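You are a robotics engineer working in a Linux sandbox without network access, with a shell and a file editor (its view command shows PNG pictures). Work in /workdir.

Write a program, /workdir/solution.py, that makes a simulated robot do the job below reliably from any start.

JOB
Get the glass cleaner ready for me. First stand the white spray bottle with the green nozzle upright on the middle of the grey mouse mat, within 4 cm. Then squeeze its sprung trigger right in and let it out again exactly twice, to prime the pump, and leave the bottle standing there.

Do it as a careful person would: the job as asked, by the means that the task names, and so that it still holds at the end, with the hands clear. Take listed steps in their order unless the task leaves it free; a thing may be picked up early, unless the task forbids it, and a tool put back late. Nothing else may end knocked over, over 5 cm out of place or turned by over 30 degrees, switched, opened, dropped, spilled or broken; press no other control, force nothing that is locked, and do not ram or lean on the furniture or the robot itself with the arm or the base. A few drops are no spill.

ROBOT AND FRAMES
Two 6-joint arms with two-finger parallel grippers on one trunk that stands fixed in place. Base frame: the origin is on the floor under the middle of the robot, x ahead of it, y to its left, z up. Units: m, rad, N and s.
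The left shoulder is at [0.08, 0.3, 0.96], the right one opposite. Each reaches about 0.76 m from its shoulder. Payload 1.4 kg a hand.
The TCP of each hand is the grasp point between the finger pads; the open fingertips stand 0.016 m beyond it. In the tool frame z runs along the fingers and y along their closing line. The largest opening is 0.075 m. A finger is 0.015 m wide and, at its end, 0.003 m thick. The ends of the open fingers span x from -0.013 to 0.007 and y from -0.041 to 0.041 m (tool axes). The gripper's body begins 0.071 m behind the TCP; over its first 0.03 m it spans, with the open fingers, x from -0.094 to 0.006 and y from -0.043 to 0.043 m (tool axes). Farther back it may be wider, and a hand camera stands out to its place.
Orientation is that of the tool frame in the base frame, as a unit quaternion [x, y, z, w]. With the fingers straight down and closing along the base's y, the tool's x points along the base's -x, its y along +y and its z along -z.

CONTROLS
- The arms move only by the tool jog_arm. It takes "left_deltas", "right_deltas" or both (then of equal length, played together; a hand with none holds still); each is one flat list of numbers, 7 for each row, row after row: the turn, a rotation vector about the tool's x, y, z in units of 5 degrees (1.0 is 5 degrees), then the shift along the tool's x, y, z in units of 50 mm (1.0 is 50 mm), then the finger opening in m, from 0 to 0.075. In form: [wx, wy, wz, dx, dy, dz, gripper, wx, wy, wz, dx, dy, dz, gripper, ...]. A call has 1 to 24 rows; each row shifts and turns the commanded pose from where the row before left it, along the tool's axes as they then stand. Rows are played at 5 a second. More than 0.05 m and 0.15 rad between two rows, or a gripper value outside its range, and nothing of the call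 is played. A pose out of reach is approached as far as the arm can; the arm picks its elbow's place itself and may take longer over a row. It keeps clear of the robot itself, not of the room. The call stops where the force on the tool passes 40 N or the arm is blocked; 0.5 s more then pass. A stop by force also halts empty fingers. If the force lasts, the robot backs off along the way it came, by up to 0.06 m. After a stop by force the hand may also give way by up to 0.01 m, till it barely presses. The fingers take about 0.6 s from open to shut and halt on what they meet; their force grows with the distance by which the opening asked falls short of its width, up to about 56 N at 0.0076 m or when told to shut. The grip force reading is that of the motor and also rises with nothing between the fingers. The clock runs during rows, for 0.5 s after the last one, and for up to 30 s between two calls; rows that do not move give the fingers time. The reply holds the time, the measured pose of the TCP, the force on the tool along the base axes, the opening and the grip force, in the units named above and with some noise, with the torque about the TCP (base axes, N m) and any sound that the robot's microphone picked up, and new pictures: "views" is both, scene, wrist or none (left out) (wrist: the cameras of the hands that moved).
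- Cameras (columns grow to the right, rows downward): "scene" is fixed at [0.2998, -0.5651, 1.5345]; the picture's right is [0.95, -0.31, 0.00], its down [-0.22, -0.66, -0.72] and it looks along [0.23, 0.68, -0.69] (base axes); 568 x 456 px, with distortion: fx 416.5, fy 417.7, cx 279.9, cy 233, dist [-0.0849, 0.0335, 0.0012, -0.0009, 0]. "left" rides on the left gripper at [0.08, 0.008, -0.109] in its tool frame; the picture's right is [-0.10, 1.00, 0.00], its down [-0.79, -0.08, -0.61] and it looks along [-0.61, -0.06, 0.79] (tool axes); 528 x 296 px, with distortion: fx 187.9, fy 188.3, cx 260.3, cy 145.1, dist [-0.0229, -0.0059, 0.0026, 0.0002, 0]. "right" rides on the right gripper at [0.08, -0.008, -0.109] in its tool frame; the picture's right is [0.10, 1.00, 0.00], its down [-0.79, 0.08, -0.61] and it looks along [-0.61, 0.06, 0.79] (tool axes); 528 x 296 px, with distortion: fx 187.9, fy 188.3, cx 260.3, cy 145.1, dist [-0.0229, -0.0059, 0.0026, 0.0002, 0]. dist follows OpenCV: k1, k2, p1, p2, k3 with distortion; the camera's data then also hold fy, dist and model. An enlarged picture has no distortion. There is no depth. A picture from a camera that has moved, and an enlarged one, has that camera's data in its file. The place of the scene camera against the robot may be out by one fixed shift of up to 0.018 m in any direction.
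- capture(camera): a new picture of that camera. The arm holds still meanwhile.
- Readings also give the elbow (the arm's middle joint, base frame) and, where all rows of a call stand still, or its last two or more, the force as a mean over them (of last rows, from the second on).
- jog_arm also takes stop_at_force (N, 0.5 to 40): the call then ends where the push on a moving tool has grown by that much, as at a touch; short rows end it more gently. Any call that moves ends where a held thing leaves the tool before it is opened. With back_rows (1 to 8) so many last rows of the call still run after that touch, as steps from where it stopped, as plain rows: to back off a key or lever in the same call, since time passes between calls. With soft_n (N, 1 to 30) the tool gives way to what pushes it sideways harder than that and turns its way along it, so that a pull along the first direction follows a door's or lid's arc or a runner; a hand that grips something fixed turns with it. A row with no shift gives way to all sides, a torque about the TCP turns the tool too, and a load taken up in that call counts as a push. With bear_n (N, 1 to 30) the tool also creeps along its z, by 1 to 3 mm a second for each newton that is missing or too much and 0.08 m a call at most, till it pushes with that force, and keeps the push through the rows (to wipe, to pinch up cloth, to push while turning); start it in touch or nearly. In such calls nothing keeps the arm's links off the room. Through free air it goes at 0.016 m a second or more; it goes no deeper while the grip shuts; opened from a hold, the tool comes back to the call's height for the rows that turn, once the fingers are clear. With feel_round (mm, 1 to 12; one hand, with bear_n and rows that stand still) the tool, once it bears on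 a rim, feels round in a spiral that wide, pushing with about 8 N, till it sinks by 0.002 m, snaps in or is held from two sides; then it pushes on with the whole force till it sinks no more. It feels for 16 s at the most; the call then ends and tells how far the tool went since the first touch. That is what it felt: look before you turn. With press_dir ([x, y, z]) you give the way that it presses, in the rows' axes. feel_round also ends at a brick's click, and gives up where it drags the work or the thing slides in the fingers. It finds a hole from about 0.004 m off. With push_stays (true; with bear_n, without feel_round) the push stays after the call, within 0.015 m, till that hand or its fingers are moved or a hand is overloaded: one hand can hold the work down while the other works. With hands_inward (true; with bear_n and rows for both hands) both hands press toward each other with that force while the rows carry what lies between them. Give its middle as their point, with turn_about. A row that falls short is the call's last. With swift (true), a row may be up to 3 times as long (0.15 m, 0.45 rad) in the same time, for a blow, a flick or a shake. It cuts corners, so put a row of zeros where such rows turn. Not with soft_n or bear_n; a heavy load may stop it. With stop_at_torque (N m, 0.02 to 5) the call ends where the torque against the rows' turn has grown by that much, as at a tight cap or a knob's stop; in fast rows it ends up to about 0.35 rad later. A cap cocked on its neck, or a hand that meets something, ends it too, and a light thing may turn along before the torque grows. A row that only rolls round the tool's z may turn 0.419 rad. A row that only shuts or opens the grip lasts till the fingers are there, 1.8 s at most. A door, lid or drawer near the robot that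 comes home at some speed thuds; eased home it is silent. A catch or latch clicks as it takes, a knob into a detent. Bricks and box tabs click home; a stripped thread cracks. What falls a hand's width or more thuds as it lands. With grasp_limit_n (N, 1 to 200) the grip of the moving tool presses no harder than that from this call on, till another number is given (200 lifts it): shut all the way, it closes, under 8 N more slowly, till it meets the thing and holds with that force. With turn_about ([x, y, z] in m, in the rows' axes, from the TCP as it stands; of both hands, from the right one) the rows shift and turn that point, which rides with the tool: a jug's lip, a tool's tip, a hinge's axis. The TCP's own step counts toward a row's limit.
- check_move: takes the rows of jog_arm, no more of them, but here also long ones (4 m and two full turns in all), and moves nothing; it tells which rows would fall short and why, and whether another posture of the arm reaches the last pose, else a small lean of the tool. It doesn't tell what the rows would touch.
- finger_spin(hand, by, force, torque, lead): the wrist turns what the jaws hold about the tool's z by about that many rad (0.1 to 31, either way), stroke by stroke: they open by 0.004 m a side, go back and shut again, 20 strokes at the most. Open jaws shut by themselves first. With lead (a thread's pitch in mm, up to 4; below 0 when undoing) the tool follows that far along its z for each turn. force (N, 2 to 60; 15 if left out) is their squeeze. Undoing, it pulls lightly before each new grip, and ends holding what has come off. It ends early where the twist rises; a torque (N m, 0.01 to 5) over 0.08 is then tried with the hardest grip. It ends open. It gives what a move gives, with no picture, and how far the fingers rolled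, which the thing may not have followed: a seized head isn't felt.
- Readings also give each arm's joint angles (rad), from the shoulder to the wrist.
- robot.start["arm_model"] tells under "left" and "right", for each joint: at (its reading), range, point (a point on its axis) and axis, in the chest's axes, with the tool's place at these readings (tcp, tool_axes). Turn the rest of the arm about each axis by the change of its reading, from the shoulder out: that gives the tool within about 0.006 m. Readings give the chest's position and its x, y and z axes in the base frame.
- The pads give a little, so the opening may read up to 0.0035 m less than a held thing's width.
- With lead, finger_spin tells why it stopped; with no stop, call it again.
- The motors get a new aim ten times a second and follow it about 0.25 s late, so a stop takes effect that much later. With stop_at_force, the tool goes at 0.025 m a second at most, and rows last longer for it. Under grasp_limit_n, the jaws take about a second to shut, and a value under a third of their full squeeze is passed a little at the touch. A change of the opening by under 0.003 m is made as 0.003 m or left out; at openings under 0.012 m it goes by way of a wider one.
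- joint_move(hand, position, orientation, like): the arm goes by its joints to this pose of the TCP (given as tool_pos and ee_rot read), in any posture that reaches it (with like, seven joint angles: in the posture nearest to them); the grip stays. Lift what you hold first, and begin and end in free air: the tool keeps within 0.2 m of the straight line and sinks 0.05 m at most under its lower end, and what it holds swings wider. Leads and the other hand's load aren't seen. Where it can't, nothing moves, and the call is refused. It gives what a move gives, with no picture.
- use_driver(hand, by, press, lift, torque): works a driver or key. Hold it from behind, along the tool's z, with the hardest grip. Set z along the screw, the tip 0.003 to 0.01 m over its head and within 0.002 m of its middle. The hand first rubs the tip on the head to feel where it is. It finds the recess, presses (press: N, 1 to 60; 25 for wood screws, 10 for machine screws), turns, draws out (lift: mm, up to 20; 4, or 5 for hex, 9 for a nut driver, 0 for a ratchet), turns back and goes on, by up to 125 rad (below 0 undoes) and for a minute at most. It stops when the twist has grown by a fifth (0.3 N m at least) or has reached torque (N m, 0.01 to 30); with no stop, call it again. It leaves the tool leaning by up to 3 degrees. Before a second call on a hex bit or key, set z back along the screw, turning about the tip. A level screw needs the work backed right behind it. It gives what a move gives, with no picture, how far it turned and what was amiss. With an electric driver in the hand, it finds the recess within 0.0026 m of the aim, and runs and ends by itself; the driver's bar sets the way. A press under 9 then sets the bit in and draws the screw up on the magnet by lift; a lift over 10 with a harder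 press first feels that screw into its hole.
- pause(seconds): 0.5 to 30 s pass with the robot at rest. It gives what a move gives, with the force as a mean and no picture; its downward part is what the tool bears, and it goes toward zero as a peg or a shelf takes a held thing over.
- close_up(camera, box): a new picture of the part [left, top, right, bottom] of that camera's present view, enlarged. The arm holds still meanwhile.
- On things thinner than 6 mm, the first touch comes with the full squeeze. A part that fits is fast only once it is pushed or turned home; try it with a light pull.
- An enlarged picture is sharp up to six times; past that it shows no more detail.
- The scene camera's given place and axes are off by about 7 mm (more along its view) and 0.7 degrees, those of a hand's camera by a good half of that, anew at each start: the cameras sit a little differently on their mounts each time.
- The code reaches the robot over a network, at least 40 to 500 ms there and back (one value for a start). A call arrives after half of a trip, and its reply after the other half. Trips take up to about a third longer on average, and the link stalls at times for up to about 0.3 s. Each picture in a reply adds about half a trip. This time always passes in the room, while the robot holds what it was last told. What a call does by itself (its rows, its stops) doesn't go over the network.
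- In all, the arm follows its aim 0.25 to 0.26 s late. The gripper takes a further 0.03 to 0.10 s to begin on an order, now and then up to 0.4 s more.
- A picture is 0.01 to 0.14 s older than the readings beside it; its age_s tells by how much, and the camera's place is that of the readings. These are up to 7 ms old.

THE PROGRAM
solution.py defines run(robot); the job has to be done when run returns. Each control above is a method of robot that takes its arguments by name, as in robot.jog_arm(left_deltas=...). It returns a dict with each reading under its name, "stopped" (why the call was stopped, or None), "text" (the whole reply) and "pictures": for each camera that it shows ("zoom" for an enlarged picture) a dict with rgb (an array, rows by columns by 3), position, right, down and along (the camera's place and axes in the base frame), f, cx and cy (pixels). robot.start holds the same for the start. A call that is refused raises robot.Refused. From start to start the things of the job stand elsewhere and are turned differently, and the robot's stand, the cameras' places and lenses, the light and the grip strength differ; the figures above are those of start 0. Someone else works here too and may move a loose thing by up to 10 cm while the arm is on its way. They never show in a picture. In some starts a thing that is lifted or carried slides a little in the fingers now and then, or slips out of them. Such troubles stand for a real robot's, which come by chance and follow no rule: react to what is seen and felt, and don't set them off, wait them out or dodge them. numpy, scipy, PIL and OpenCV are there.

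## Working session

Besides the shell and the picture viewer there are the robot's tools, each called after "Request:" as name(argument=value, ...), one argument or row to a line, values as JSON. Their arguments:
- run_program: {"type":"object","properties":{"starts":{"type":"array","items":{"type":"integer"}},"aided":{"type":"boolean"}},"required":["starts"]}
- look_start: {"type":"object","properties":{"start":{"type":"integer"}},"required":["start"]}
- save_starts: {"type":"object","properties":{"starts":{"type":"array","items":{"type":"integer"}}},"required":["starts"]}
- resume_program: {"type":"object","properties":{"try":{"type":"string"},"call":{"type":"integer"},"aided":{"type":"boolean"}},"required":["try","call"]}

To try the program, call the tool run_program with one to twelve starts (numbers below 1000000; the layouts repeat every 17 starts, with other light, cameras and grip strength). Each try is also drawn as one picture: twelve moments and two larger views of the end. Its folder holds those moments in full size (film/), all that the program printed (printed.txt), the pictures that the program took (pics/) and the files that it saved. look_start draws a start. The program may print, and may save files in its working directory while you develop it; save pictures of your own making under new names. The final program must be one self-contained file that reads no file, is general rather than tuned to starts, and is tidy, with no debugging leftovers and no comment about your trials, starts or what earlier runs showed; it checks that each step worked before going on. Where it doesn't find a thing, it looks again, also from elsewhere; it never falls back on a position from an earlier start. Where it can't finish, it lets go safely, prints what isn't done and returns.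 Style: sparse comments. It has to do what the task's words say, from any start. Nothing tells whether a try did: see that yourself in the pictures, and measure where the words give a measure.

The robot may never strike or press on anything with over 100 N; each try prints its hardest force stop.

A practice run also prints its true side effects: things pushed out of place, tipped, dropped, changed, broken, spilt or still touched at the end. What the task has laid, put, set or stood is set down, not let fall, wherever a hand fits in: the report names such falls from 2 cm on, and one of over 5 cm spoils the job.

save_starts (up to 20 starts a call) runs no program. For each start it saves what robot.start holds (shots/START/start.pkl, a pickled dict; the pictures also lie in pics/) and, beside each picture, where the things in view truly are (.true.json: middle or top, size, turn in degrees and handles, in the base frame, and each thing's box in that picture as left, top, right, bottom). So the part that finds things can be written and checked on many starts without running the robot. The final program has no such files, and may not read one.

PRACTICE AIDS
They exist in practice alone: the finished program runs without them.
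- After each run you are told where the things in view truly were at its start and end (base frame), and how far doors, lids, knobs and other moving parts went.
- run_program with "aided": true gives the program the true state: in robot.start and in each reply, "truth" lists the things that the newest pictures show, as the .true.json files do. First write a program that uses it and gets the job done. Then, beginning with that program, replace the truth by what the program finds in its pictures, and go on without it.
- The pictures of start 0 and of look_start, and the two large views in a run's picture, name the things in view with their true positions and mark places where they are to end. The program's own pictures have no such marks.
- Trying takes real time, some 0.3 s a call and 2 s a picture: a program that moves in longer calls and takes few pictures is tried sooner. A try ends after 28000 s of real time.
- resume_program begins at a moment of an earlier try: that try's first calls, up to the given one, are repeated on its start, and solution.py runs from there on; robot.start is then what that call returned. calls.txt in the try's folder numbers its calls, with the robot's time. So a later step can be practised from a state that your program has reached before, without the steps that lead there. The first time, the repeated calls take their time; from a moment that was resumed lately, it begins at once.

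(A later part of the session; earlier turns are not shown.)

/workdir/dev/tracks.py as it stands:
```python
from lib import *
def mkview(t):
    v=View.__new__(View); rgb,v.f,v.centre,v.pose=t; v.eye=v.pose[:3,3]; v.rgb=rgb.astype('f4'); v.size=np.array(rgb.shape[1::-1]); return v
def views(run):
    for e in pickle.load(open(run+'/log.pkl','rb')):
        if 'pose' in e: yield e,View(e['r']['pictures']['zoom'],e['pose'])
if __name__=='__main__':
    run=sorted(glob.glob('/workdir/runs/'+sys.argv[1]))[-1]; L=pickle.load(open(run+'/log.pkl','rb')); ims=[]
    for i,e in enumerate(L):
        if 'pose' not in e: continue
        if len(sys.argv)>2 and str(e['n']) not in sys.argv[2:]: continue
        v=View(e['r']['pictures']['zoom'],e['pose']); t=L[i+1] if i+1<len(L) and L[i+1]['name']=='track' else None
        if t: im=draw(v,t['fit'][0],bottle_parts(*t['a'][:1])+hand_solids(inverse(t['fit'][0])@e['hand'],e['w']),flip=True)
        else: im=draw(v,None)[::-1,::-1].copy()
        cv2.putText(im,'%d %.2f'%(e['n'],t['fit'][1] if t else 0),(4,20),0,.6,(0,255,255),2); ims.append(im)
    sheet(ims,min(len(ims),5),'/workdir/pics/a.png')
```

```bash
cd /workdir/runs; grep -v "fingers\|  locate" 018_start0/spy.txt | cut -c1-150 | head -130
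```

```text
#1 t5 l n22 p [ 278.6  610.8 1039.8] F [1.4 0.8 0.7] w75.0/75 f0   
#2 t11 r n22 p [ 279.9 -611.9 1037.6] F [ 2.9 -2.   2.2] w75.0/75 f0   
#3   true [736.  59. 935.] yaw -63.0 tilt 0 trig -0.0 mat [511. 288.]
  afar 0.88 [737.2  75.4 798. ] -63
  mat 0.99 [509.5 307.  803.3] 72
plan left grip 40 turn 0 from [737.2  75.4 798. ] -63
#4   true [736.  59. 935.] yaw -63.0 tilt 0 trig -0.0 mat [511. 288.]
#5 t21 l n24 p [586.2 184.  986.4] F [-5.1  1.7  2. ] w55.9/56 f0   
#6 t22 l n4 p [587.6 146.7 985.7] F [-4.1  1.6  0.7] w55.9/56 f0   
#7   true [736.  59. 935.] yaw -63.0 tilt 0 trig -0.0 mat [511. 288.]
  near 0.82
#8 t28 l n8 p [ 629.6   93.1 1014.1] F [-4.6  2.2  0.4] w55.9/56 f0   
#9   true [736.  59. 935.] yaw -63.0 tilt 0 trig -0.0 mat [511. 288.]
  track 0.79 hand [103.9  -5.4 191.3] yaw 39.5 pitch -3.3 roll -0.2
#10 t32 l n10 p [ 681.4   77.1 1010. ] F [-6.5  3.3  0.2] w55.9/56 f0   
#11   true [736.  59. 935.] yaw -63.0 tilt 0 trig -0.0 mat [511. 288.]
  track 0.79 hand [ 49.2   1.3 186.7] yaw 39.9 pitch -3.3 roll 0.0
#12 t36 l n8 p [ 722.1   59.7 1010. ] F [-7.4  2.8  0.6] w55.9/56 f0   
#13   true [736.  59. 935.] yaw -63.0 tilt 0 trig -0.0 mat [511. 288.]
  track 0.67 hand [  4.    1.3 186.1] yaw 39.9 pitch -3.9 roll 0.0
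#14   true [736.  59. 935.] yaw -63.0 tilt 0 trig -0.0 mat [511. 288.]
  afar 0.85 [734.   70.4 801.5] -63
  mat 1.07 [509.5 307.1 803.3] 72
plan left grip 40 turn 0 from [734.   70.4 801.5] -63
#15 t42 l n2 p [ 722.1   58.8 1008.6] F [-4.2  1.5  1.3] w29.9/0 f56   
#16   true [737.  58. 936.] yaw -59.0 tilt 2 trig -0.0 mat [511. 288.]
  track 0.63 hand [  6.4  -0.2 183.6] yaw 37.1 pitch -5.0 roll -1.1
  held foot [725.1  59.7 824.9] tilt [ 0.9 -1. ] off [0. 0. 0.]
#17 t45 l n6 p [ 721.9   58.7 1011. ] F [-7.4  3.4 -2.2] w29.9/0 f56   
#18 t51 l n24 p [ 496.3  293.6 1016.5] F [0.5 0.2 2.3] w30.6/0 f56   
#19   true [507. 289. 942.] yaw -59.0 tilt 8 trig -0.0 mat [511. 288.]
  track 0.31 hand [  6.6  -0.2 182.4] yaw 36.3 pitch -4.5 roll 0.6
  held foot [505.5 291.5 833. ] tilt [-1.  -0.1] off [ 1.4  5.7 17.3]
#20 t54 l n4 p [ 496.4  290.2 1015.5] F [-1.2  1.  -1.1] w29.0/0 f55   
#21   true [507. 288. 942.] yaw -60.0 tilt 8 trig -0.0 mat [511. 288.]
  track 0.40 hand [ 13.5   0.6 186.2] yaw 36.4 pitch -6.6 roll 0.8
  held foot [502.9 286.3 832. ] tilt [-0.2  0.5] off [3.2 3.6 1.1]
#22   true [507. 288. 942.] yaw -60.0 tilt 8 trig -0.0 mat [511. 288.]
  afar 0.68 [522.6 323.1 798. ] -57
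  mat 0.90 [509.1 306.1 803.2] 72
#23 t61 l n4 p [ 496.8  289.2 1016.9] F [-1.4  0.8 -2.6] w29.0/0 f56   
#24 t67 l n24 p [ 484.7  268.6 1017.4] F [-1.  -0.3  2.9] w29.0/0 f56   
#25   true [495. 267. 942.] yaw -60.0 tilt 9 trig -0.0 mat [511. 288.]
  track 0.42 hand [ 11.8   0.2 188. ] yaw 36.2 pitch -6.1 roll 1.1
  held foot [491.3 268.1 833.8] tilt [-0.2 -0.6] off [ 1.9  3.6 24. ]
#26 t70 l n4 p [ 484.9  268.3 1016.3] F [-3.9  0.   2.6] w29.0/0 f55   
#27   true [495. 268. 942.] yaw -60.0 tilt 9 trig -0.0 mat [511. 288.]
  track 0.40 hand [ 12.3   0.3 187.4] yaw 36.3 pitch -6.2 roll 1.0
  held foot [490.6 267.2 832.7] tilt [ 0.1 -0.4] off [0.5 2.2 1.1]
#28   true [495. 268. 942.] yaw -60.0 tilt 9 trig -0.0 mat [511. 288.]
  afar 0.64 [511.8 302.6 795.7] -61
  mat 0.89 [509.  306.1 803.2] 72
#29 t78 l n10 p [ 485.5  271.1 1011.1] F [-0.9 -0.3  0.7] w55.9/56 f0   
#30 t81 l n10 p [ 386.2  313.9 1018.1] F [ 0.5 -2.   0.8] w55.9/56 f0   
#31 t86 l n17 p [ 277.8  611.  1034.8] F [-0.6 -1.5 -2.8] w55.9/56 f0   
#32   true [481. 284. 938.] yaw -73.0 tilt 0 trig -0.0 mat [511. 288.]
  afar 0.91 [480.  308.4 801.9] -73
  mat 1.02 [509.1 306.2 803.3] 72
plan right grip 100 turn 30 from [480.  308.4 801.9] -73
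#33   true [481. 284. 938.] yaw -73.0 tilt 0 trig -0.0 mat [511. 288.]
#34 t96 r n24 p [ 447.2 -454.3 1020.1] F [-2.7  0.   2. ] w55.9/56 f0   
#35 t102 r n24 p [358.3 201.5 987.7] F [-1.6 -4.9 -0.8] w55.9/56 f0   
#36 t105 r n11 p [338.5 229.6 987.4] F [-0.9 -4.8  1.7] w55.9/56 f0   
#37   true [481. 284. 938.] yaw -73.0 tilt 0 trig -0.0 mat [511. 288.]
  near 0.71
#38 t109 r n6 p [ 376.9  242.7 1006.8] F [-2.6 -5.6  0.9] w55.9/56 f0   
#39   true [481. 284. 938.] yaw -73.0 tilt 0 trig -0.0 mat [511. 288.]
  track 0.82 hand [107.5   4.  185. ] yaw 100.1 pitch -5.3 roll -1.9
#40 t114 r n11 p [ 430.   265.5 1007.4] F [-4.  -7.4  0.1] w55.9/56 f0   
#41   true [481. 284. 938.] yaw -73.0 tilt 0 trig -0.0 mat [511. 288.]
  track 0.76 hand [ 49.   -0.6 187.7] yaw 100.6 pitch -3.4 roll -0.5
#42 t117 r n8 p [ 467.5  287.5 1005.9] F [-6.5 -9.3  1. ] w55.9/56 f0   
#43   true [481. 284. 938.] yaw -73.0 tilt 0 trig -0.0 mat [511. 288.]
  track 0.70 hand [  9.    1.  183.6] yaw 99.5 pitch -2.7 roll 1.1
#44   true [481. 284. 938.] yaw -73.0 tilt 0 trig -0.0 mat [511. 288.]
  afar 0.69 [499.2 332.5 788. ] -89
  mat 0.97 [509.1 306.2 803.3] 72
PRINT Starting again: the bottle or the mat is out of reach
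#45 t125 r n10 p [374.3 239.4 995.1] F [ 2.4  5.2 -1.9] w55.9/56 f0   
#46 t131 r n24 p [ 539.5  -88.4 1009.4] F [ 4.   3.8 -0.3] w55.9/56 f0   
#47 t137 r n24 p [ 286.4 -599.3 1039. ] F [ 2.8 -2.1  0.7] w55.9/56 f0   
#48 t140 r n11 p [ 272.4 -610.4 1035.3] F [-0.9  3.2 -0.9] w55.9/56 f0   
#49   true [481. 284. 938.] yaw -73.0 tilt 0 trig -0.0 mat [511. 288.]
  afar 0.92 [480.  308.4 801.9] -72
  mat 1.01 [509.2 306.1 803.3] 72
plan right grip 100 turn 30 from [480.  308.4 801.9] -72
#50 t150 r n24 p [ 442.1 -459.5 1018.5] F [-5.6  1.2  1.1] w55.9/56 f0   
#51 t156 r n24 p [358.8 198.1 991.4] F [-0.7 -4.1 -0.5] w55.9/56 f0   
#52 t159 r n11 p [338.7 227.4 992.5] F [-1.  -4.4  1.4] w55.9/56 f0   
#53   true [481. 284. 938.] yaw -73.0 tilt 0 trig -0.0 mat [511. 288.]
  near 0.74
#54 t163 r n5 p [ 376.3  243.8 1007.8] F [-2.8 -5.7 -1.9] w55.9/56 f0   
#55   true [481. 284. 938.] yaw -73.0 tilt 0 trig -0.0 mat [511. 288.]
  track 0.82 hand [107.8   4.7 185.4] yaw 99.7 pitch -4.7 roll -0.5
#56 t167 r n11 p [ 431.8  264.4 1007.6] F [-3.5 -6.5  0.7] w55.9/56 f0   
#57   true [481. 284. 938.] yaw -73.0 tilt 0 trig -0.0 mat [511. 288.]
  track 0.74 hand [ 48.2  -2.5 187.7] yaw 100.1 pitch -3.1 roll -0.3
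#58 t171 r n8 p [ 466.8  286.9 1006.9] F [ -5.3 -10.    0.4] w55.9/56 f0   
#59   true [481. 284. 938.] yaw -73.0 tilt 0 trig -0.0 mat [511. 288.]
  track 0.65 hand [  8.3   1.1 186.1] yaw 98.9 pitch -2.8 roll 0.4
#60   true [481. 284. 938.] yaw -73.0 tilt 0 trig -0.0 mat [511. 288.]
  afar 0.83 [479.4 303.7 804.6] -73
  mat 1.02 [509.1 306.4 803.3] 72
plan right grip 100 turn 30 from [479.4 303.7 804.6] -73
#61 t178 r n2 p [ 468.   286.1 1006.9] F [-2.2 -1.3  0.8] w31.5/0 f56   
#62   true [481. 284. 938.] yaw -73.0 tilt 0 trig -0.0 mat [511. 288.]
  track 0.63 hand [  6.4   0.2 186.7] yaw 98.9 pitch -2.9 roll 0.6
  held foot [475.4 289.1 820.2] tilt [-0.5 -0.1] off [0. 0. 0.]
#63 t181 r n5 p [ 468.6  286.1 1008.9] F [-5.5 -9.9 -3.2] w31.5/0 f56   
#64 t186 r n24 p [ 500.2  289.6 1031.3] F [1.5 3.  0.9] w33.4/0 f56   
#65   true [499. 282. 940.] yaw -53.0 tilt 9 trig -0.0 mat [511. 288.]
  track 0.31 hand [  2.5   0.5 189.7] yaw 98.2 pitch -2.4 roll 0.4
  held foot [510.2 301.8 845.1] tilt [-1.9 -2.1] off [ 1.8 -2.3 21.6]
#66 t190 r n5 p [ 505.2  298.2 1029.6] F [-11.3 -13.1  -0.8] w33.1/0 f56   
#67   true [502. 287. 940.] yaw -52.0 tilt 11 trig -0.0 mat [511. 288.]
  track 0.30 hand [  2.6   0.5 189.7] yaw 98.2 pitch -2.6 roll 0.9
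  held foot [509.3 303.6 842.9] tilt [-0.1 -0.1] off [ 1.3 -1.6  2.3]
#68   true [502. 287. 940.] yaw -52.0 tilt 11 trig -0.0 mat [511. 288.]
  afar 0.62 [568.8 356.9 785.4] -112
  mat 0.73 [509.7 305.5 803.1] 71
#69 t196 r n6 p [ 503.7  299.8 1031.7] F [-12.1 -14.8  -1.5] w32.9/0 f56   
#70 t202 r n24 p [ 450.9  248.5 1030.6] F [-2.1 -3.9 -1.6] w32.9/0 f56   
#71   true [451. 233. 940.] yaw -53.0 tilt 12 trig -0.0 mat [511. 288.]
  track 0.31 hand [  3.2   1.  189.7] yaw 97.8 pitch -2.3 roll 1.8
  held foot [454.  251.9 843.8] tilt [0.1 0.6] off [-4.1  0.5 41.3]
#72 t205 r n5 p [ 452.3  246.6 1029. ] F [-1.6 -1.6  1.6] w32.9/0 f56   
#73   true [450. 233. 940.] yaw -53.0 tilt 11 trig -0.0 mat [511. 288.]
  track 0.31 hand [  3.3   0.9 189.5] yaw 98.2 pitch -2.2 roll 1.7
  held foot [455.3 250.8 842.2] tilt [0.2 0.3] off [-1.9  0.   1.5]
#74   true [450. 233. 940.] yaw -53.0 tilt 11 trig -0.0 mat [511. 288.]
```

View /workdir/runs/018_start0/film.png

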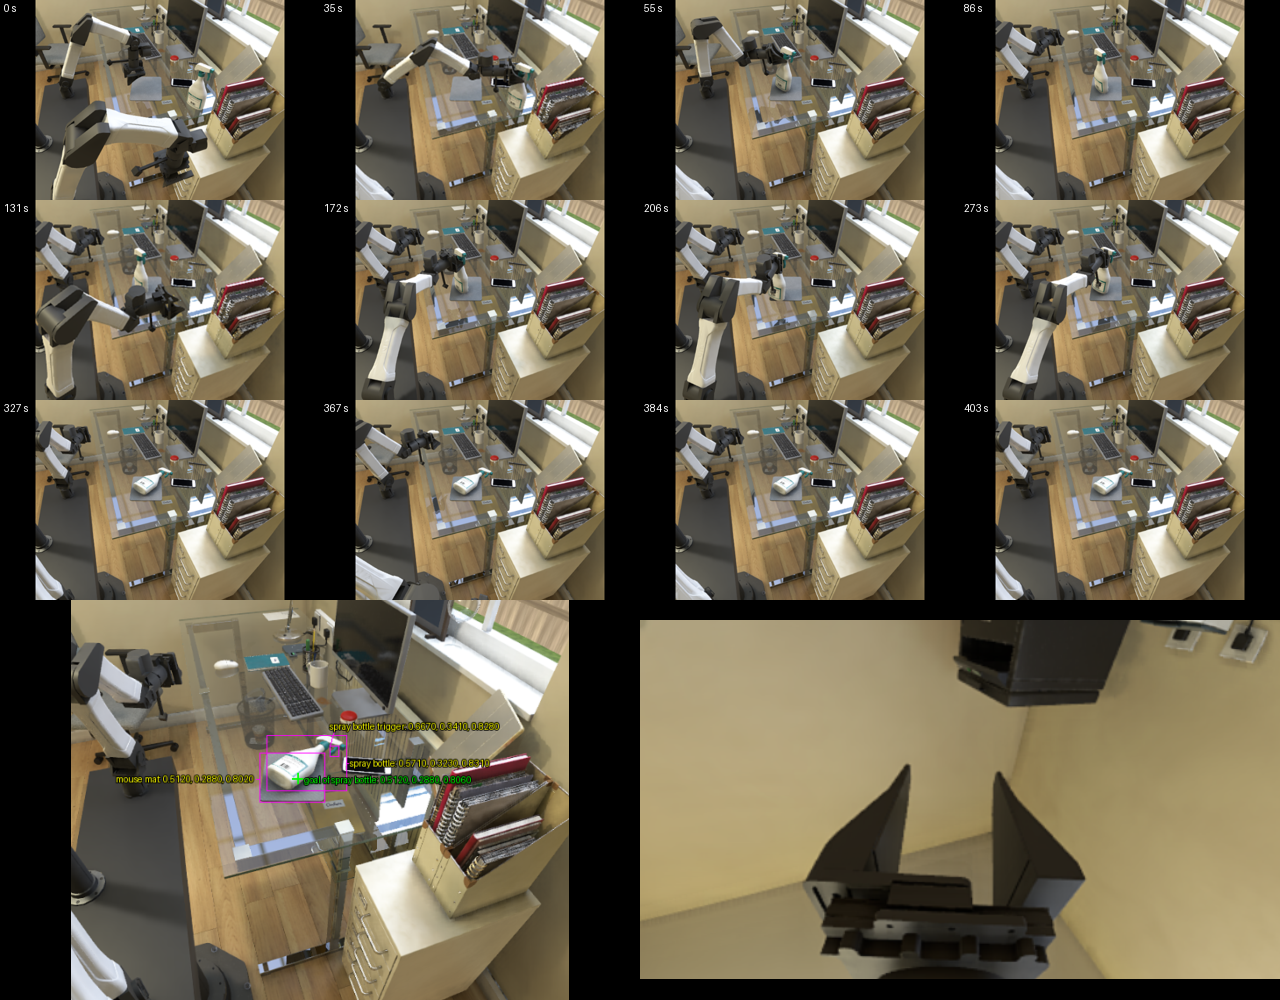

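```bash
cd /workdir/dev; python3 tracks.py '018_start0' 13 16 19 21 25 59 62 65 67 71; cd ../runs; grep -v "fingers\|  locate\|  mat " 018_start14/spy.txt | cut -c1-190 | sed -n '8,125p'
```

```text
#6 t22 r n5 p [ 611.1 -131.7  988.4] F [-3.8 -2.   1.5] w56.0/56 f0   
#7   true [752. -33. 935.] yaw 49.0 tilt 0 trig -0.0 mat [519. 232.]
  near 0.67
#8 t28 r n10 p [ 649.8  -65.1 1015.7] F [-5.  -3.   0.5] w56.0/56 f0   
#9   true [752. -33. 935.] yaw 49.0 tilt 0 trig -0.0 mat [519. 232.]
  track 0.79 hand [102.8   8.2 199.4] yaw -25.2 pitch -2.8 roll -1.5
#10 t32 r n10 p [ 660.7  -90.5 1003. ] F [-5.  -1.5  0.3] w56.0/56 f0   
#11   true [752. -33. 935.] yaw 49.0 tilt 0 trig -0.0 mat [519. 232.]
  track 0.75 hand [104.9  -3.1 185.4] yaw -15.2 pitch -3.4 roll -0.7
#12 t36 r n10 p [ 704.4  -57.7 1005.3] F [-11.   -3.4   2.1] w56.0/56 f0   
#13   true [752. -33. 935.] yaw 49.0 tilt 0 trig -0.0 mat [519. 232.]
  track 0.76 hand [ 49.2   1.9 188.6] yaw -14.6 pitch -3.3 roll -0.0
#14 t40 r n8 p [ 742.   -35.  1002.3] F [-8.8 -3.1  0.9] w56.0/56 f0   
#15   true [752. -33. 935.] yaw 49.0 tilt 0 trig -0.0 mat [519. 232.]
  track 0.69 hand [  3.9   0.  185.5] yaw -16.5 pitch -3.1 roll 0.3
#16   true [752. -33. 935.] yaw 49.0 tilt 0 trig -0.0 mat [519. 232.]
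  afar 0.89 [748.9 -33.4 804.1] 49
plan right grip -15 turn 10 from [748.9 -33.4 804.1] 49
#17 t45 r n2 p [ 741.6  -34.4 1002.1] F [-9.1 -2.6  0.7] w31.9/0 f60   
#18   true [751. -32. 935.] yaw 42.0 tilt 1 trig -0.0 mat [519. 232.]
  track 0.66 hand [  3.8  -0.3 185.8] yaw -11.9 pitch -2.4 roll -0.3
  held foot [745.3 -28.5 816.4] tilt [-0.2 -1.1] off [0. 0. 0.]
#19 t48 r n6 p [ 742.9  -33.3 1004.7] F [-5.1 -2.4 -3.7] w31.9/0 f60   
#20 t51 r n24 p [ 691.2    7.7 1192.4] F [2.  0.2 1.1] w0.0/0 f46  stopped in row 7 (right hand): the held thing left the tool; the commanded pose is now the measured one 
PRINT Starting again: the right arm was stopped: stopped in row 7 (right hand): the held thing left the tool; the commanded pose is now the measured one
#21 t56 r n17 p [ 691.     7.6 1192.8] F [-2.5 -0.5 -0.1] w56.0/56 f0   
#22 t59 r n10 p [ 607.   -56.2 1189.6] F [5.8 3.  1. ] w56.0/56 f0   
#23 t64 r n24 p [ 384.  -577.  1073.6] F [ 3.5 -2.6 -1. ] w56.0/56 f0   
#24 t67 r n9 p [ 276.9 -612.3 1044.6] F [ 2.9 -1.6  0.1] w56.0/56 f0   
#25   true [744. -29. 935.] yaw 36.0 tilt 0 trig -0.0 mat [519. 232.]
  afar 0.52 [751.8 -42.6 802.9] 60
#26 t72 l n6 p [ 371.8  519.4 1040.6] F [ 1.7  2.2 -0.9] w75.0/75 f0   
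#27 t74 r n7 p [ 369.9 -520.6 1036.1] F [-1.5  2.6 -3.6] w56.0/56 f0   
#28   true [744. -29. 935.] yaw 36.0 tilt 0 trig -0.0 mat [519. 232.]
  afar 0.52 [750.6 -42.  802.9] 59
#29 t80 l n10 p [ 189.8  652.7 1032.8] F [ 0.3 -2.6  0. ] w75.0/75 f0   
#30 t83 r n10 p [ 192.3 -653.9 1042.7] F [ 2.2 -3.8 -0.3] w56.0/56 f0   
#31   true [744. -29. 935.] yaw 36.0 tilt 0 trig -0.0 mat [519. 232.]
  afar 0.52 [751.9 -41.  804.6] 59
PRINT Starting again: the bottle or the mat is not to be seen
#32 t87 l n5 p [ 277.5  612.4 1040.3] F [-1.   0.2 -1.6] w75.0/75 f0   
#33 t89 r n5 p [ 273.5 -612.5 1034.7] F [-1.9 -0.3 -2.7] w56.0/56 f0   
#34   true [744. -29. 935.] yaw 36.0 tilt 0 trig -0.0 mat [519. 232.]
  afar 0.52 [750.4 -42.  802.9] 59
#35 t94 l n7 p [ 371.8  520.5 1048.5] F [-0.2  1.4  0.4] w75.0/75 f0   
#36 t97 r n7 p [ 371.2 -517.3 1038.1] F [-1.1  2.2 -2.9] w56.0/56 f0   
#37   true [744. -29. 935.] yaw 36.0 tilt 0 trig -0.0 mat [519. 232.]
  afar 0.52 [750.9 -42.2 803. ] 59
#38 t102 l n10 p [ 188.1  654.5 1033.8] F [ 0.4 -2.8 -0.3] w75.0/75 f0   
#39 t105 r n10 p [ 194.7 -659.2 1046.8] F [ 2.9 -3.  -1.1] w56.0/56 f0   
#40   true [744. -29. 935.] yaw 36.0 tilt 0 trig -0.0 mat [519. 232.]
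  afar 0.63 [744.3 -35.3 804.8] 48
plan right grip -15 turn 10 from [744.3 -35.3 804.8] 48
#41 t114 r n24 p [ 593.2 -305.5 1004.7] F [-5.  -0.7  1.6] w56.0/56 f0   
#42 t116 r n10 p [ 606.7 -130.2  993.9] F [-3.8 -0.4  1.8] w56.0/56 f0   
#43   true [744. -29. 935.] yaw 36.0 tilt 0 trig -0.0 mat [519. 232.]
  near 0.70
#44 t122 r n10 p [ 646.1  -56.4 1004.3] F [-4.4 -2.   0.3] w56.0/56 f0   
#45   true [744. -29. 935.] yaw 36.0 tilt 0 trig -0.0 mat [519. 232.]
  track 0.72 hand [100.4   8.3 186.2] yaw -13.5 pitch -5.2 roll 0.1
#46 t126 r n9 p [ 693.8  -43.  1004.2] F [-5.6 -3.   0.8] w56.0/56 f0   
#47   true [744. -29. 935.] yaw 36.0 tilt 0 trig -0.0 mat [519. 232.]
  track 0.74 hand [ 49.1   5.4 186.2] yaw -14.8 pitch -4.1 roll 0.0
#48 t130 r n8 p [ 695.   -48.3 1003.4] F [-6.1 -2.8  1.3] w56.0/56 f0   
#49   true [744. -29. 935.] yaw 36.0 tilt 0 trig -0.0 mat [519. 232.]
  track 0.74 hand [ 50.1   0.1 185.2] yaw -15.6 pitch -3.7 roll 0.1
#50 t133 r n8 p [ 737.2  -32.9 1005.5] F [-8.1 -3.1  0.5] w56.0/56 f0   
#51   true [744. -29. 935.] yaw 36.0 tilt 0 trig -0.0 mat [519. 232.]
  track 0.67 hand [  2.3   0.2 188.5] yaw -16.2 pitch -4.1 roll 0.4
#52   true [744. -29. 935.] yaw 36.0 tilt 0 trig -0.0 mat [519. 232.]
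  afar 0.63 [745.7 -36.7 804.7] 49
plan right grip -15 turn 10 from [745.7 -36.7 804.7] 49
#53 t139 r n2 p [ 737.5  -32.2 1005.9] F [-2.9 -1.   1.3] w32.1/0 f60   
#54   true [743. -28. 935.] yaw 29.0 tilt 0 trig -0.0 mat [519. 232.]
  track 0.64 hand [  1.5  -0.3 188.9] yaw -11.1 pitch -3.1 roll -0.2
  held foot [741.2 -29.3 817.1] tilt [-0.7 -0.6] off [0. 0. 0.]
#55 t143 r n6 p [ 737.8  -31.6 1007.9] F [-10.3  -4.   -1. ] w32.1/0 f60   
#56 t145 r n24 p [ 714.8  -30.3 1198.8] F [-8.2 -3.1 -1.4] w0.0/0 f46  stopped in row 6 (right hand): the held thing left the tool; the commanded pose is now the measured one 
PRINT Starting again: the right arm was stopped: stopped in row 6 (right hand): the held thing left the tool; the commanded pose is now the measured one
#57 t150 r n17 p [ 715.3  -31.6 1200.6] F [-4.4 -1.3 -1.2] w56.4/56 f0   
#58 t152 r n10 p [ 618.1  -69.3 1196.5] F [ 6.5  2.4 -0.7] w56.4/56 f0   
#59 t155 l n5 p [ 278.2  613.6 1037.5] F [-1.5  3.2 -0.1] w75.0/75 f0   
#60 t160 r n24 p [ 377.7 -579.5 1070.6] F [ 3.6 -0.8  0. ] w56.4/56 f0   
#61 t163 r n9 p [ 277.9 -612.1 1042.7] F [ 2.6 -2.4 -0.3] w56.4/56 f0   
#62   true [744. -27. 935.] yaw 24.0 tilt 0 trig -0.0 mat [519. 232.]
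  afar 0.90 [738.7 -29.5 801.4] 24
plan right grip -5 turn 30 from [738.7 -29.5 801.4] 24
#63 t172 r n24 p [ 585.  -188.7  995.7] F [-6.  -2.2  1.5] w56.4/56 f0   
#64 t175 r n7 p [581.6 -86.5 985.3] F [-3.8 -1.9  1.1] w56.4/56 f0   
#65   true [744. -27. 935.] yaw 24.0 tilt 0 trig -0.0 mat [519. 232.]
  near 0.71
#66 t180 r n10 p [ 647.9  -51.3 1007.9] F [-4.6 -2.   1.1] w56.4/56 f0   
#67   true [744. -27. 935.] yaw 24.0 tilt 0 trig -0.0 mat [519. 232.]
  track 0.75 hand [100.2   7.  190. ] yaw -5.1 pitch -5.0 roll 0.4
#68 t184 r n9 p [ 697.3  -38.9 1004. ] F [-6.  -2.6  1. ] w56.4/56 f0   
#69   true [744. -27. 935.] yaw 24.0 tilt 0 trig -0.0 mat [519. 232.]
  track 0.73 hand [ 47.2   5.1 185.4] yaw -4.5 pitch -4.0 roll 0.2
#70 t188 r n9 p [ 695.5  -44.5 1001.7] F [-5.9 -2.   0.5] w56.4/56 f0   
#71   true [744. -27. 935.] yaw 24.0 tilt 0 trig -0.0 mat [519. 232.]
  track 0.75 hand [ 50.1   0.3 184.1] yaw -4.8 pitch -3.6 roll -0.2
#72 t192 r n8 p [ 738.6  -29.8 1007.1] F [-10.2  -3.2   1.5] w56.4/56 f0   
#73   true [744. -27. 935.] yaw 24.0 tilt 0 trig -0.0 mat [519. 232.]
  track 0.66 hand [  1.4   0.9 188.9] yaw -5.6 pitch -4.8 roll -0.1
#74   true [744. -27. 935.] yaw 24.0 tilt 0 trig -0.0 mat [519. 232.]
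  afar 0.89 [739.9 -28.2 802.6] 24
plan right grip -5 turn 30 from [739.9 -28.2 802.6] 24
#75 t198 r n2 p [ 739.3  -30.3 1005.8] F [-4.1 -2.1  1. ] w32.1/0 f60   
#76   true [744. -27. 935.] yaw 24.0 tilt 0 trig -0.0 mat [519. 232.]
  track 0.64 hand [  1.1  -0.2 187.8] yaw -6.6 pitch -4.5 roll 0.0
  held foot [740.1 -29.8 818. ] tilt [0. 0.] off [0. 0. 0.]
#77 t201 r n6 p [ 740.   -30.2 1007.8] F [-10.5  -4.5  -1.1] w32.1/0 f60   
#78 t204 r n24 p [ 717.7  -31.1 1198.9] F [ 3.3  1.4 -0.2] w0.0/0 f46  stopped in row 6 (right hand): the held thing left the tool; the commanded pose is now the measured one 
PRINT Starting again: the right arm was stopped: stopped in row 6 (right hand): the held thing left the tool; the commanded pose is now the measured one
#79 t208 r n17 p [ 717.6  -31.5 1200.4] F [-2.8 -0.7 -1.2] w56.0/56 f0   
#80 t211 r n10 p [ 619.6  -64.7 1195.9] F [4.8 1.4 1.2] w56.0/56 f0   
#81 t217 r n24 p [ 392.7 -571.5 1073.5] F [ 5.  -3.2  0.1] w56.0/56 f0   
#82 t220 r n10 p [ 275.4 -611.5 1041.5] F [ 3.2 -2.  -0.1] w56.0/56 f0   
#83   true [750. -21. 935.] yaw 23.0 tilt 0 trig -0.0 mat [519. 232.]
```

View /workdir/pics/a.png

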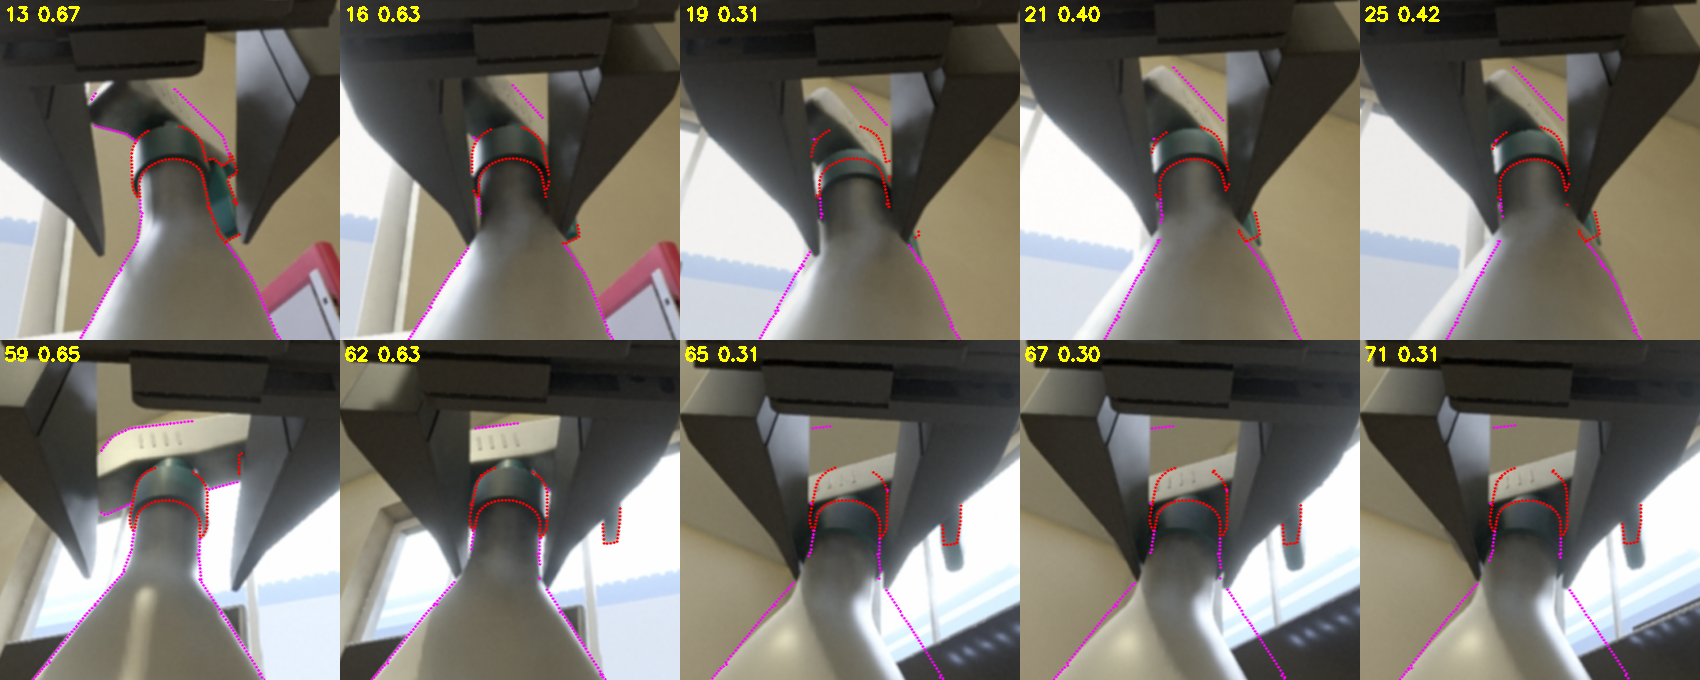

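```bash
cd /workdir/runs; for r in 018_start14 018_start3 018_start4 018_start11; do echo == $r; grep -v "fingers\|  locate\|  mat " $r/spy.txt | cut -c1-170 | grep -A12 -B1 -E "n2 .*/0 f" | grep -v "^plan\|afar\|PRINT" | tail -14; done; grep -n "squeez\|/40 " 018_start{3,4,11}/spy.txt | cut -c1-150
```

```text
== 018_start14
  track 0.49 hand [  0.5  -0.7 186.6] yaw -4.1 pitch -8.4 roll -0.9
  held foot [506.7 228.7 825.2] tilt [1.7 0.6] off [-4.2 -0.1  0.3]
#101 t266 r n2 p [ 510.2  227.  1012.4] F [ 5.6  7.6 -0.1] w31.1/0 f54   
#102   true [513. 222. 940.] yaw 54.0 tilt 2 trig -0.0 mat [519. 232.]
  track 0.49 hand [ -0.   -0.6 185.8] yaw -4.6 pitch -9.7 roll -0.5
  held foot [506.2 224.6 826.6] tilt [1.1 0.8] off [-3.3  0.9 -0.6]
#103   true [513. 222. 940.] yaw 54.0 tilt 2 trig -0.0 mat [519. 232.]
#104 t272 r n6 p [ 511.8  225.7 1013.8] F [-5.9 -6.6 -2.1] w30.9/0 f55   
#105 t278 r n24 p [ 527.4  236.2 1013.8] F [ 2.6  4.  -1.2] w30.9/0 f55   
#106   true [528. 233. 940.] yaw 55.0 tilt 2 trig -0.0 mat [519. 232.]
  track 0.45 hand [ -0.4  -0.6 185.6] yaw -4.8 pitch -10.2 roll -0.5
  held foot [522.9 234.6 828.3] tilt [1.2 0.5] off [-0.3 -2.3 43.4]
#107 t281 r n6 p [ 523.9  235.3 1012.9] F [4.4 4.3 1. ] w31.1/0 f54   
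#108   true [526. 232. 940.] yaw 55.0 tilt 3 trig -0.0 mat [519. 232.]
== 018_start3
#21   true [500.  85. 939.] yaw 40.0 tilt 1 trig -0.0 mat [498.  96.]
  track 0.60 hand [  1.8  -0.3 182.3] yaw -5.6 pitch -6.8 roll -0.1
  held foot [500.6  87.8 812.1] tilt [1.6 0.5] off [-3.9 -0.6  1.6]
#22 t52 r n2 p [503.5  86.4 994.1] F [1.2 2.3 0.2] w32.0/0 f58   
#23   true [499.  84. 939.] yaw 40.0 tilt 0 trig -0.0 mat [498.  96.]
  track 0.60 hand [  1.3  -0.2 183. ] yaw -5.5 pitch -6.8 roll -0.1
  held foot [500.4  86.6 811.1] tilt [1.3 0.2] off [-4.3  0.1  0.3]
#24   true [499.  84. 939.] yaw 40.0 tilt 0 trig -0.0 mat [498.  96.]
#25 t59 r n9 p [503.2  86.7 994. ] F [-0.4  0.6 -0.2] w56.1/56 f0   
#26 t62 r n10 p [411.2  30.3 993.4] F [ 3.3  2.9 -2.8] w56.1/56 f0   
#27 t68 r n24 p [ 373.1 -544.4 1032.5] F [0.9 0.2 1.8] w56.1/56 f0   
#28 t70 r n9 p [ 274.4 -612.5 1040.4] F [ 1.5 -1.8 -0.8] w56.1/56 f0   
#29   true [499.  84. 938.] yaw 40.0 tilt 0 trig -0.0 mat [498.  96.]
#30   true [499.  84. 938.] yaw 40.0 tilt 0 trig -0.0 mat [498.  96.]
== 018_start4
#24   true [552. 176. 939.] yaw -57.0 tilt 2 trig -0.0 mat [541. 181.]
  track 0.76 hand [  2.9  -0.7 185.2] yaw 91.7 pitch -6.3 roll -0.8
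  held foot [551.9 185.6 806.6] tilt [ 1.8 -0.2] off [-5.4  0.9  0.2]
#25 t46 r n2 p [555.6 183.  991.8] F [0.3 0.3 1.3] w31.0/0 f60   
#26   true [552. 177. 939.] yaw -57.0 tilt 2 trig -0.0 mat [541. 181.]
  track 0.76 hand [  2.9  -0.7 185.2] yaw 91.7 pitch -6.3 roll -0.8
  held foot [551.9 185.6 806.6] tilt [ 1.8 -0.1] off [-5.8  0.5  0. ]
#27   true [552. 177. 939.] yaw -57.0 tilt 2 trig -0.0 mat [541. 181.]
#28 t54 r n10 p [555.7 182.3 995.6] F [ 0.3 -0.8  1.8] w54.9/56 f0   
#29 t56 r n10 p [462.4 127.  986.4] F [ 3.8  4.1 -2.2] w54.9/56 f0   
#30 t62 r n24 p [ 505.9 -427.2 1023.4] F [ 5.8 -0.3 -2.2] w54.9/56 f0   
#31 t66 r n18 p [ 277.7 -614.1 1041.1] F [ 3.  -2.2 -0.8] w54.9/56 f0   
#32   true [549. 174. 938.] yaw -57.0 tilt 0 trig -0.0 mat [541. 181.]
#33 t74 r n24 p [ 522.2 -171.2 1009.3] F [-4.6 -1.8  0.6] w74.9/75 f0   
== 018_start11
#15 t37 r n2 p [735.7 -42.  982.8] F [-4.8 -2.4  0.8] w31.2/0 f51   
#16   true [729. -46. 935.] yaw -91.0 tilt 0 trig -0.0 mat [580. 170.]
  track 0.76 hand [  2.8  -0.2 185.6] yaw 90.4 pitch -4.6 roll -0.1
  held foot [738.3 -41.6 797.2] tilt [ 0.1 -0.1] off [0. 0. 0.]
#17 t39 r n5 p [736.1 -42.3 983.9] F [-11.1  -5.1  -2.2] w31.2/0 f52   
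#18 t45 r n24 p [588.  159.5 989.8] F [-0.4  0.   0.3] w31.2/0 f51   
#19   true [582. 153. 939.] yaw -61.0 tilt 2 trig -0.0 mat [580. 170.]
  track 0.71 hand [  1.9  -0.3 184.9] yaw 90.2 pitch -6.6 roll -0.6
  held foot [582.8 160.  804.9] tilt [2.1 0.2] off [ 0.1  5.7 35.4]
#20 t47 r n5 p [584.3 156.7 987.8] F [-2.9 -2.5  1. ] w31.2/0 f51   
#21   true [579. 151. 938.] yaw -62.0 tilt 0 trig -0.0 mat [580. 170.]
  track 0.69 hand [  1.3  -0.4 185.1] yaw 90.3 pitch -8.0 roll -0.5
  held foot [581.3 158.6 802.7] tilt [ 1.2 -0.3] off [-3.   2.2  2.1]
018_start3/spy.txt:76:#40 t98 l n8 p [523.1  86.  989.5] F [0.4 1.1 0.1] w52.1/40 f54   
018_start3/spy.txt:83:#45 t106 l n8 p [523.2  84.8 986.3] F [ 1.   1.4 -0.3] w51.8/40 f58   
018_start4/spy.txt:82:#43 t92 r n8 p [560.7 171.1 999.2] F [-3.3 -3.7 -0.2] w51.7/40 f60   
018_start4/spy.txt:89:#48 t98 r n8 p [560.7 171.4 998. ] F [-4.7 -2.5  1.6] w51.7/40 f60   
018_start11/spy.txt:71:#38 t94 r n8 p [589.4 144.9 998. ] F [-3.6 -3.9  1.9] w52.0/40 f51   
018_start11/spy.txt:78:#43 t100 r n8 p [589.7 144.6 996. ] F [-2.5 -2.3  0.6] w51.7/40 f52   
```

```bash
cd /workdir/dev; python3 tracks.py '018_start14' 15 18 51 54 73 76 $(grep -A1 -E "n2 .*/0 f" ../runs/018_start14/spy.txt | tail -1 | cut -d' ' -f1 | tr -d '#'); cp ../pics/a.png ../pics/b.png; cat x3.py | head -40
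```

```text
def _setup(robot, side, lean):
    h = Hand.__new__(Hand); h.robot, h.side, h.sign = robot, side, 1 if side == 'left' else -1
    h.reply, h.opening, h.lean, h.base = robot.start, 0.0, np.radians(lean), np.array([.06, .3 * h.sign, .96]); h.aim = h.pose
    return h
def _x(robot):
    hand = _setup(robot, 'right', [2.5, 1.9]); start = hand.pose
    held = inverse(start) @ upright(np.array([.6472, -.0904, 1.0287]), -6 * DEG)
    def bear(goal, load, speed=0.1, **k):
        a, b = hand.aim, hand.braced(goal, load); hand.follow(lambda t: between(a, b, t), speed, views='wrist', **k); B = hand.pose @ held; t = TRUTH['spray bottle']
        say('   L%.1f foot' % load, B[:3, 3] * 1000, 'tilt', np.degrees(B[:2, 2]), 'off', (hand.aim - hand.pose)[:3, 3] * 1000, 'true', np.array(t['centre']) * 1000, t['tilt'])
    B = start @ held
    c = hand.braced(start, 1)[2, 3] - start[2, 3]
    def seq(offs, **k):
        t0 = hand.reply['clock']
        st = hand.play([hand.aim] + [hand.braced(start, o / 1000 / c) for o in offs], **k); _F.pop()
        say(offs, k, 'BLOCK' if st else 'ok', 'dt %.2f' % (hand.reply['clock'] - t0 - .2 * len(offs)), 'off', (hand.aim - hand.pose)[:3, 3] * 1000, 'z', hand.pose[2, 3] * 1000)
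        o = (hand.aim[2, 3] - start[2, 3]) * 1000
        hand.play([hand.aim] + [hand.braced(start, x / 1000 / c) for x in np.linspace(o, 0, 5)[1:]]); _F.pop()
        if hand.reply['stopped']: say('   back BLOCK')
    for offs in ([30, 60], [25, 50, 70], [25, 50, 80], [30, 60, 80, 80, 80], [30, 60, 90, 110, 110, 110, 98, 85, 72, 60], [30, 60, 90, 110, 110, 110, 85, 60, 60, 60],
                 [30, 60, 90, 110, 110, 110, 85, 60, 45], [30, 60, 90, 120, 150, 180, 180, 180, 150, 120, 90, 60, 40, 40], [30, 60, 90]):
        seq(offs)
    for k in (dict(soft_n=30), dict(stop_at_force=40), dict(stop_at_torque=5)): seq([30, 60, 90, 110, 110], **k)
_run = _x
```

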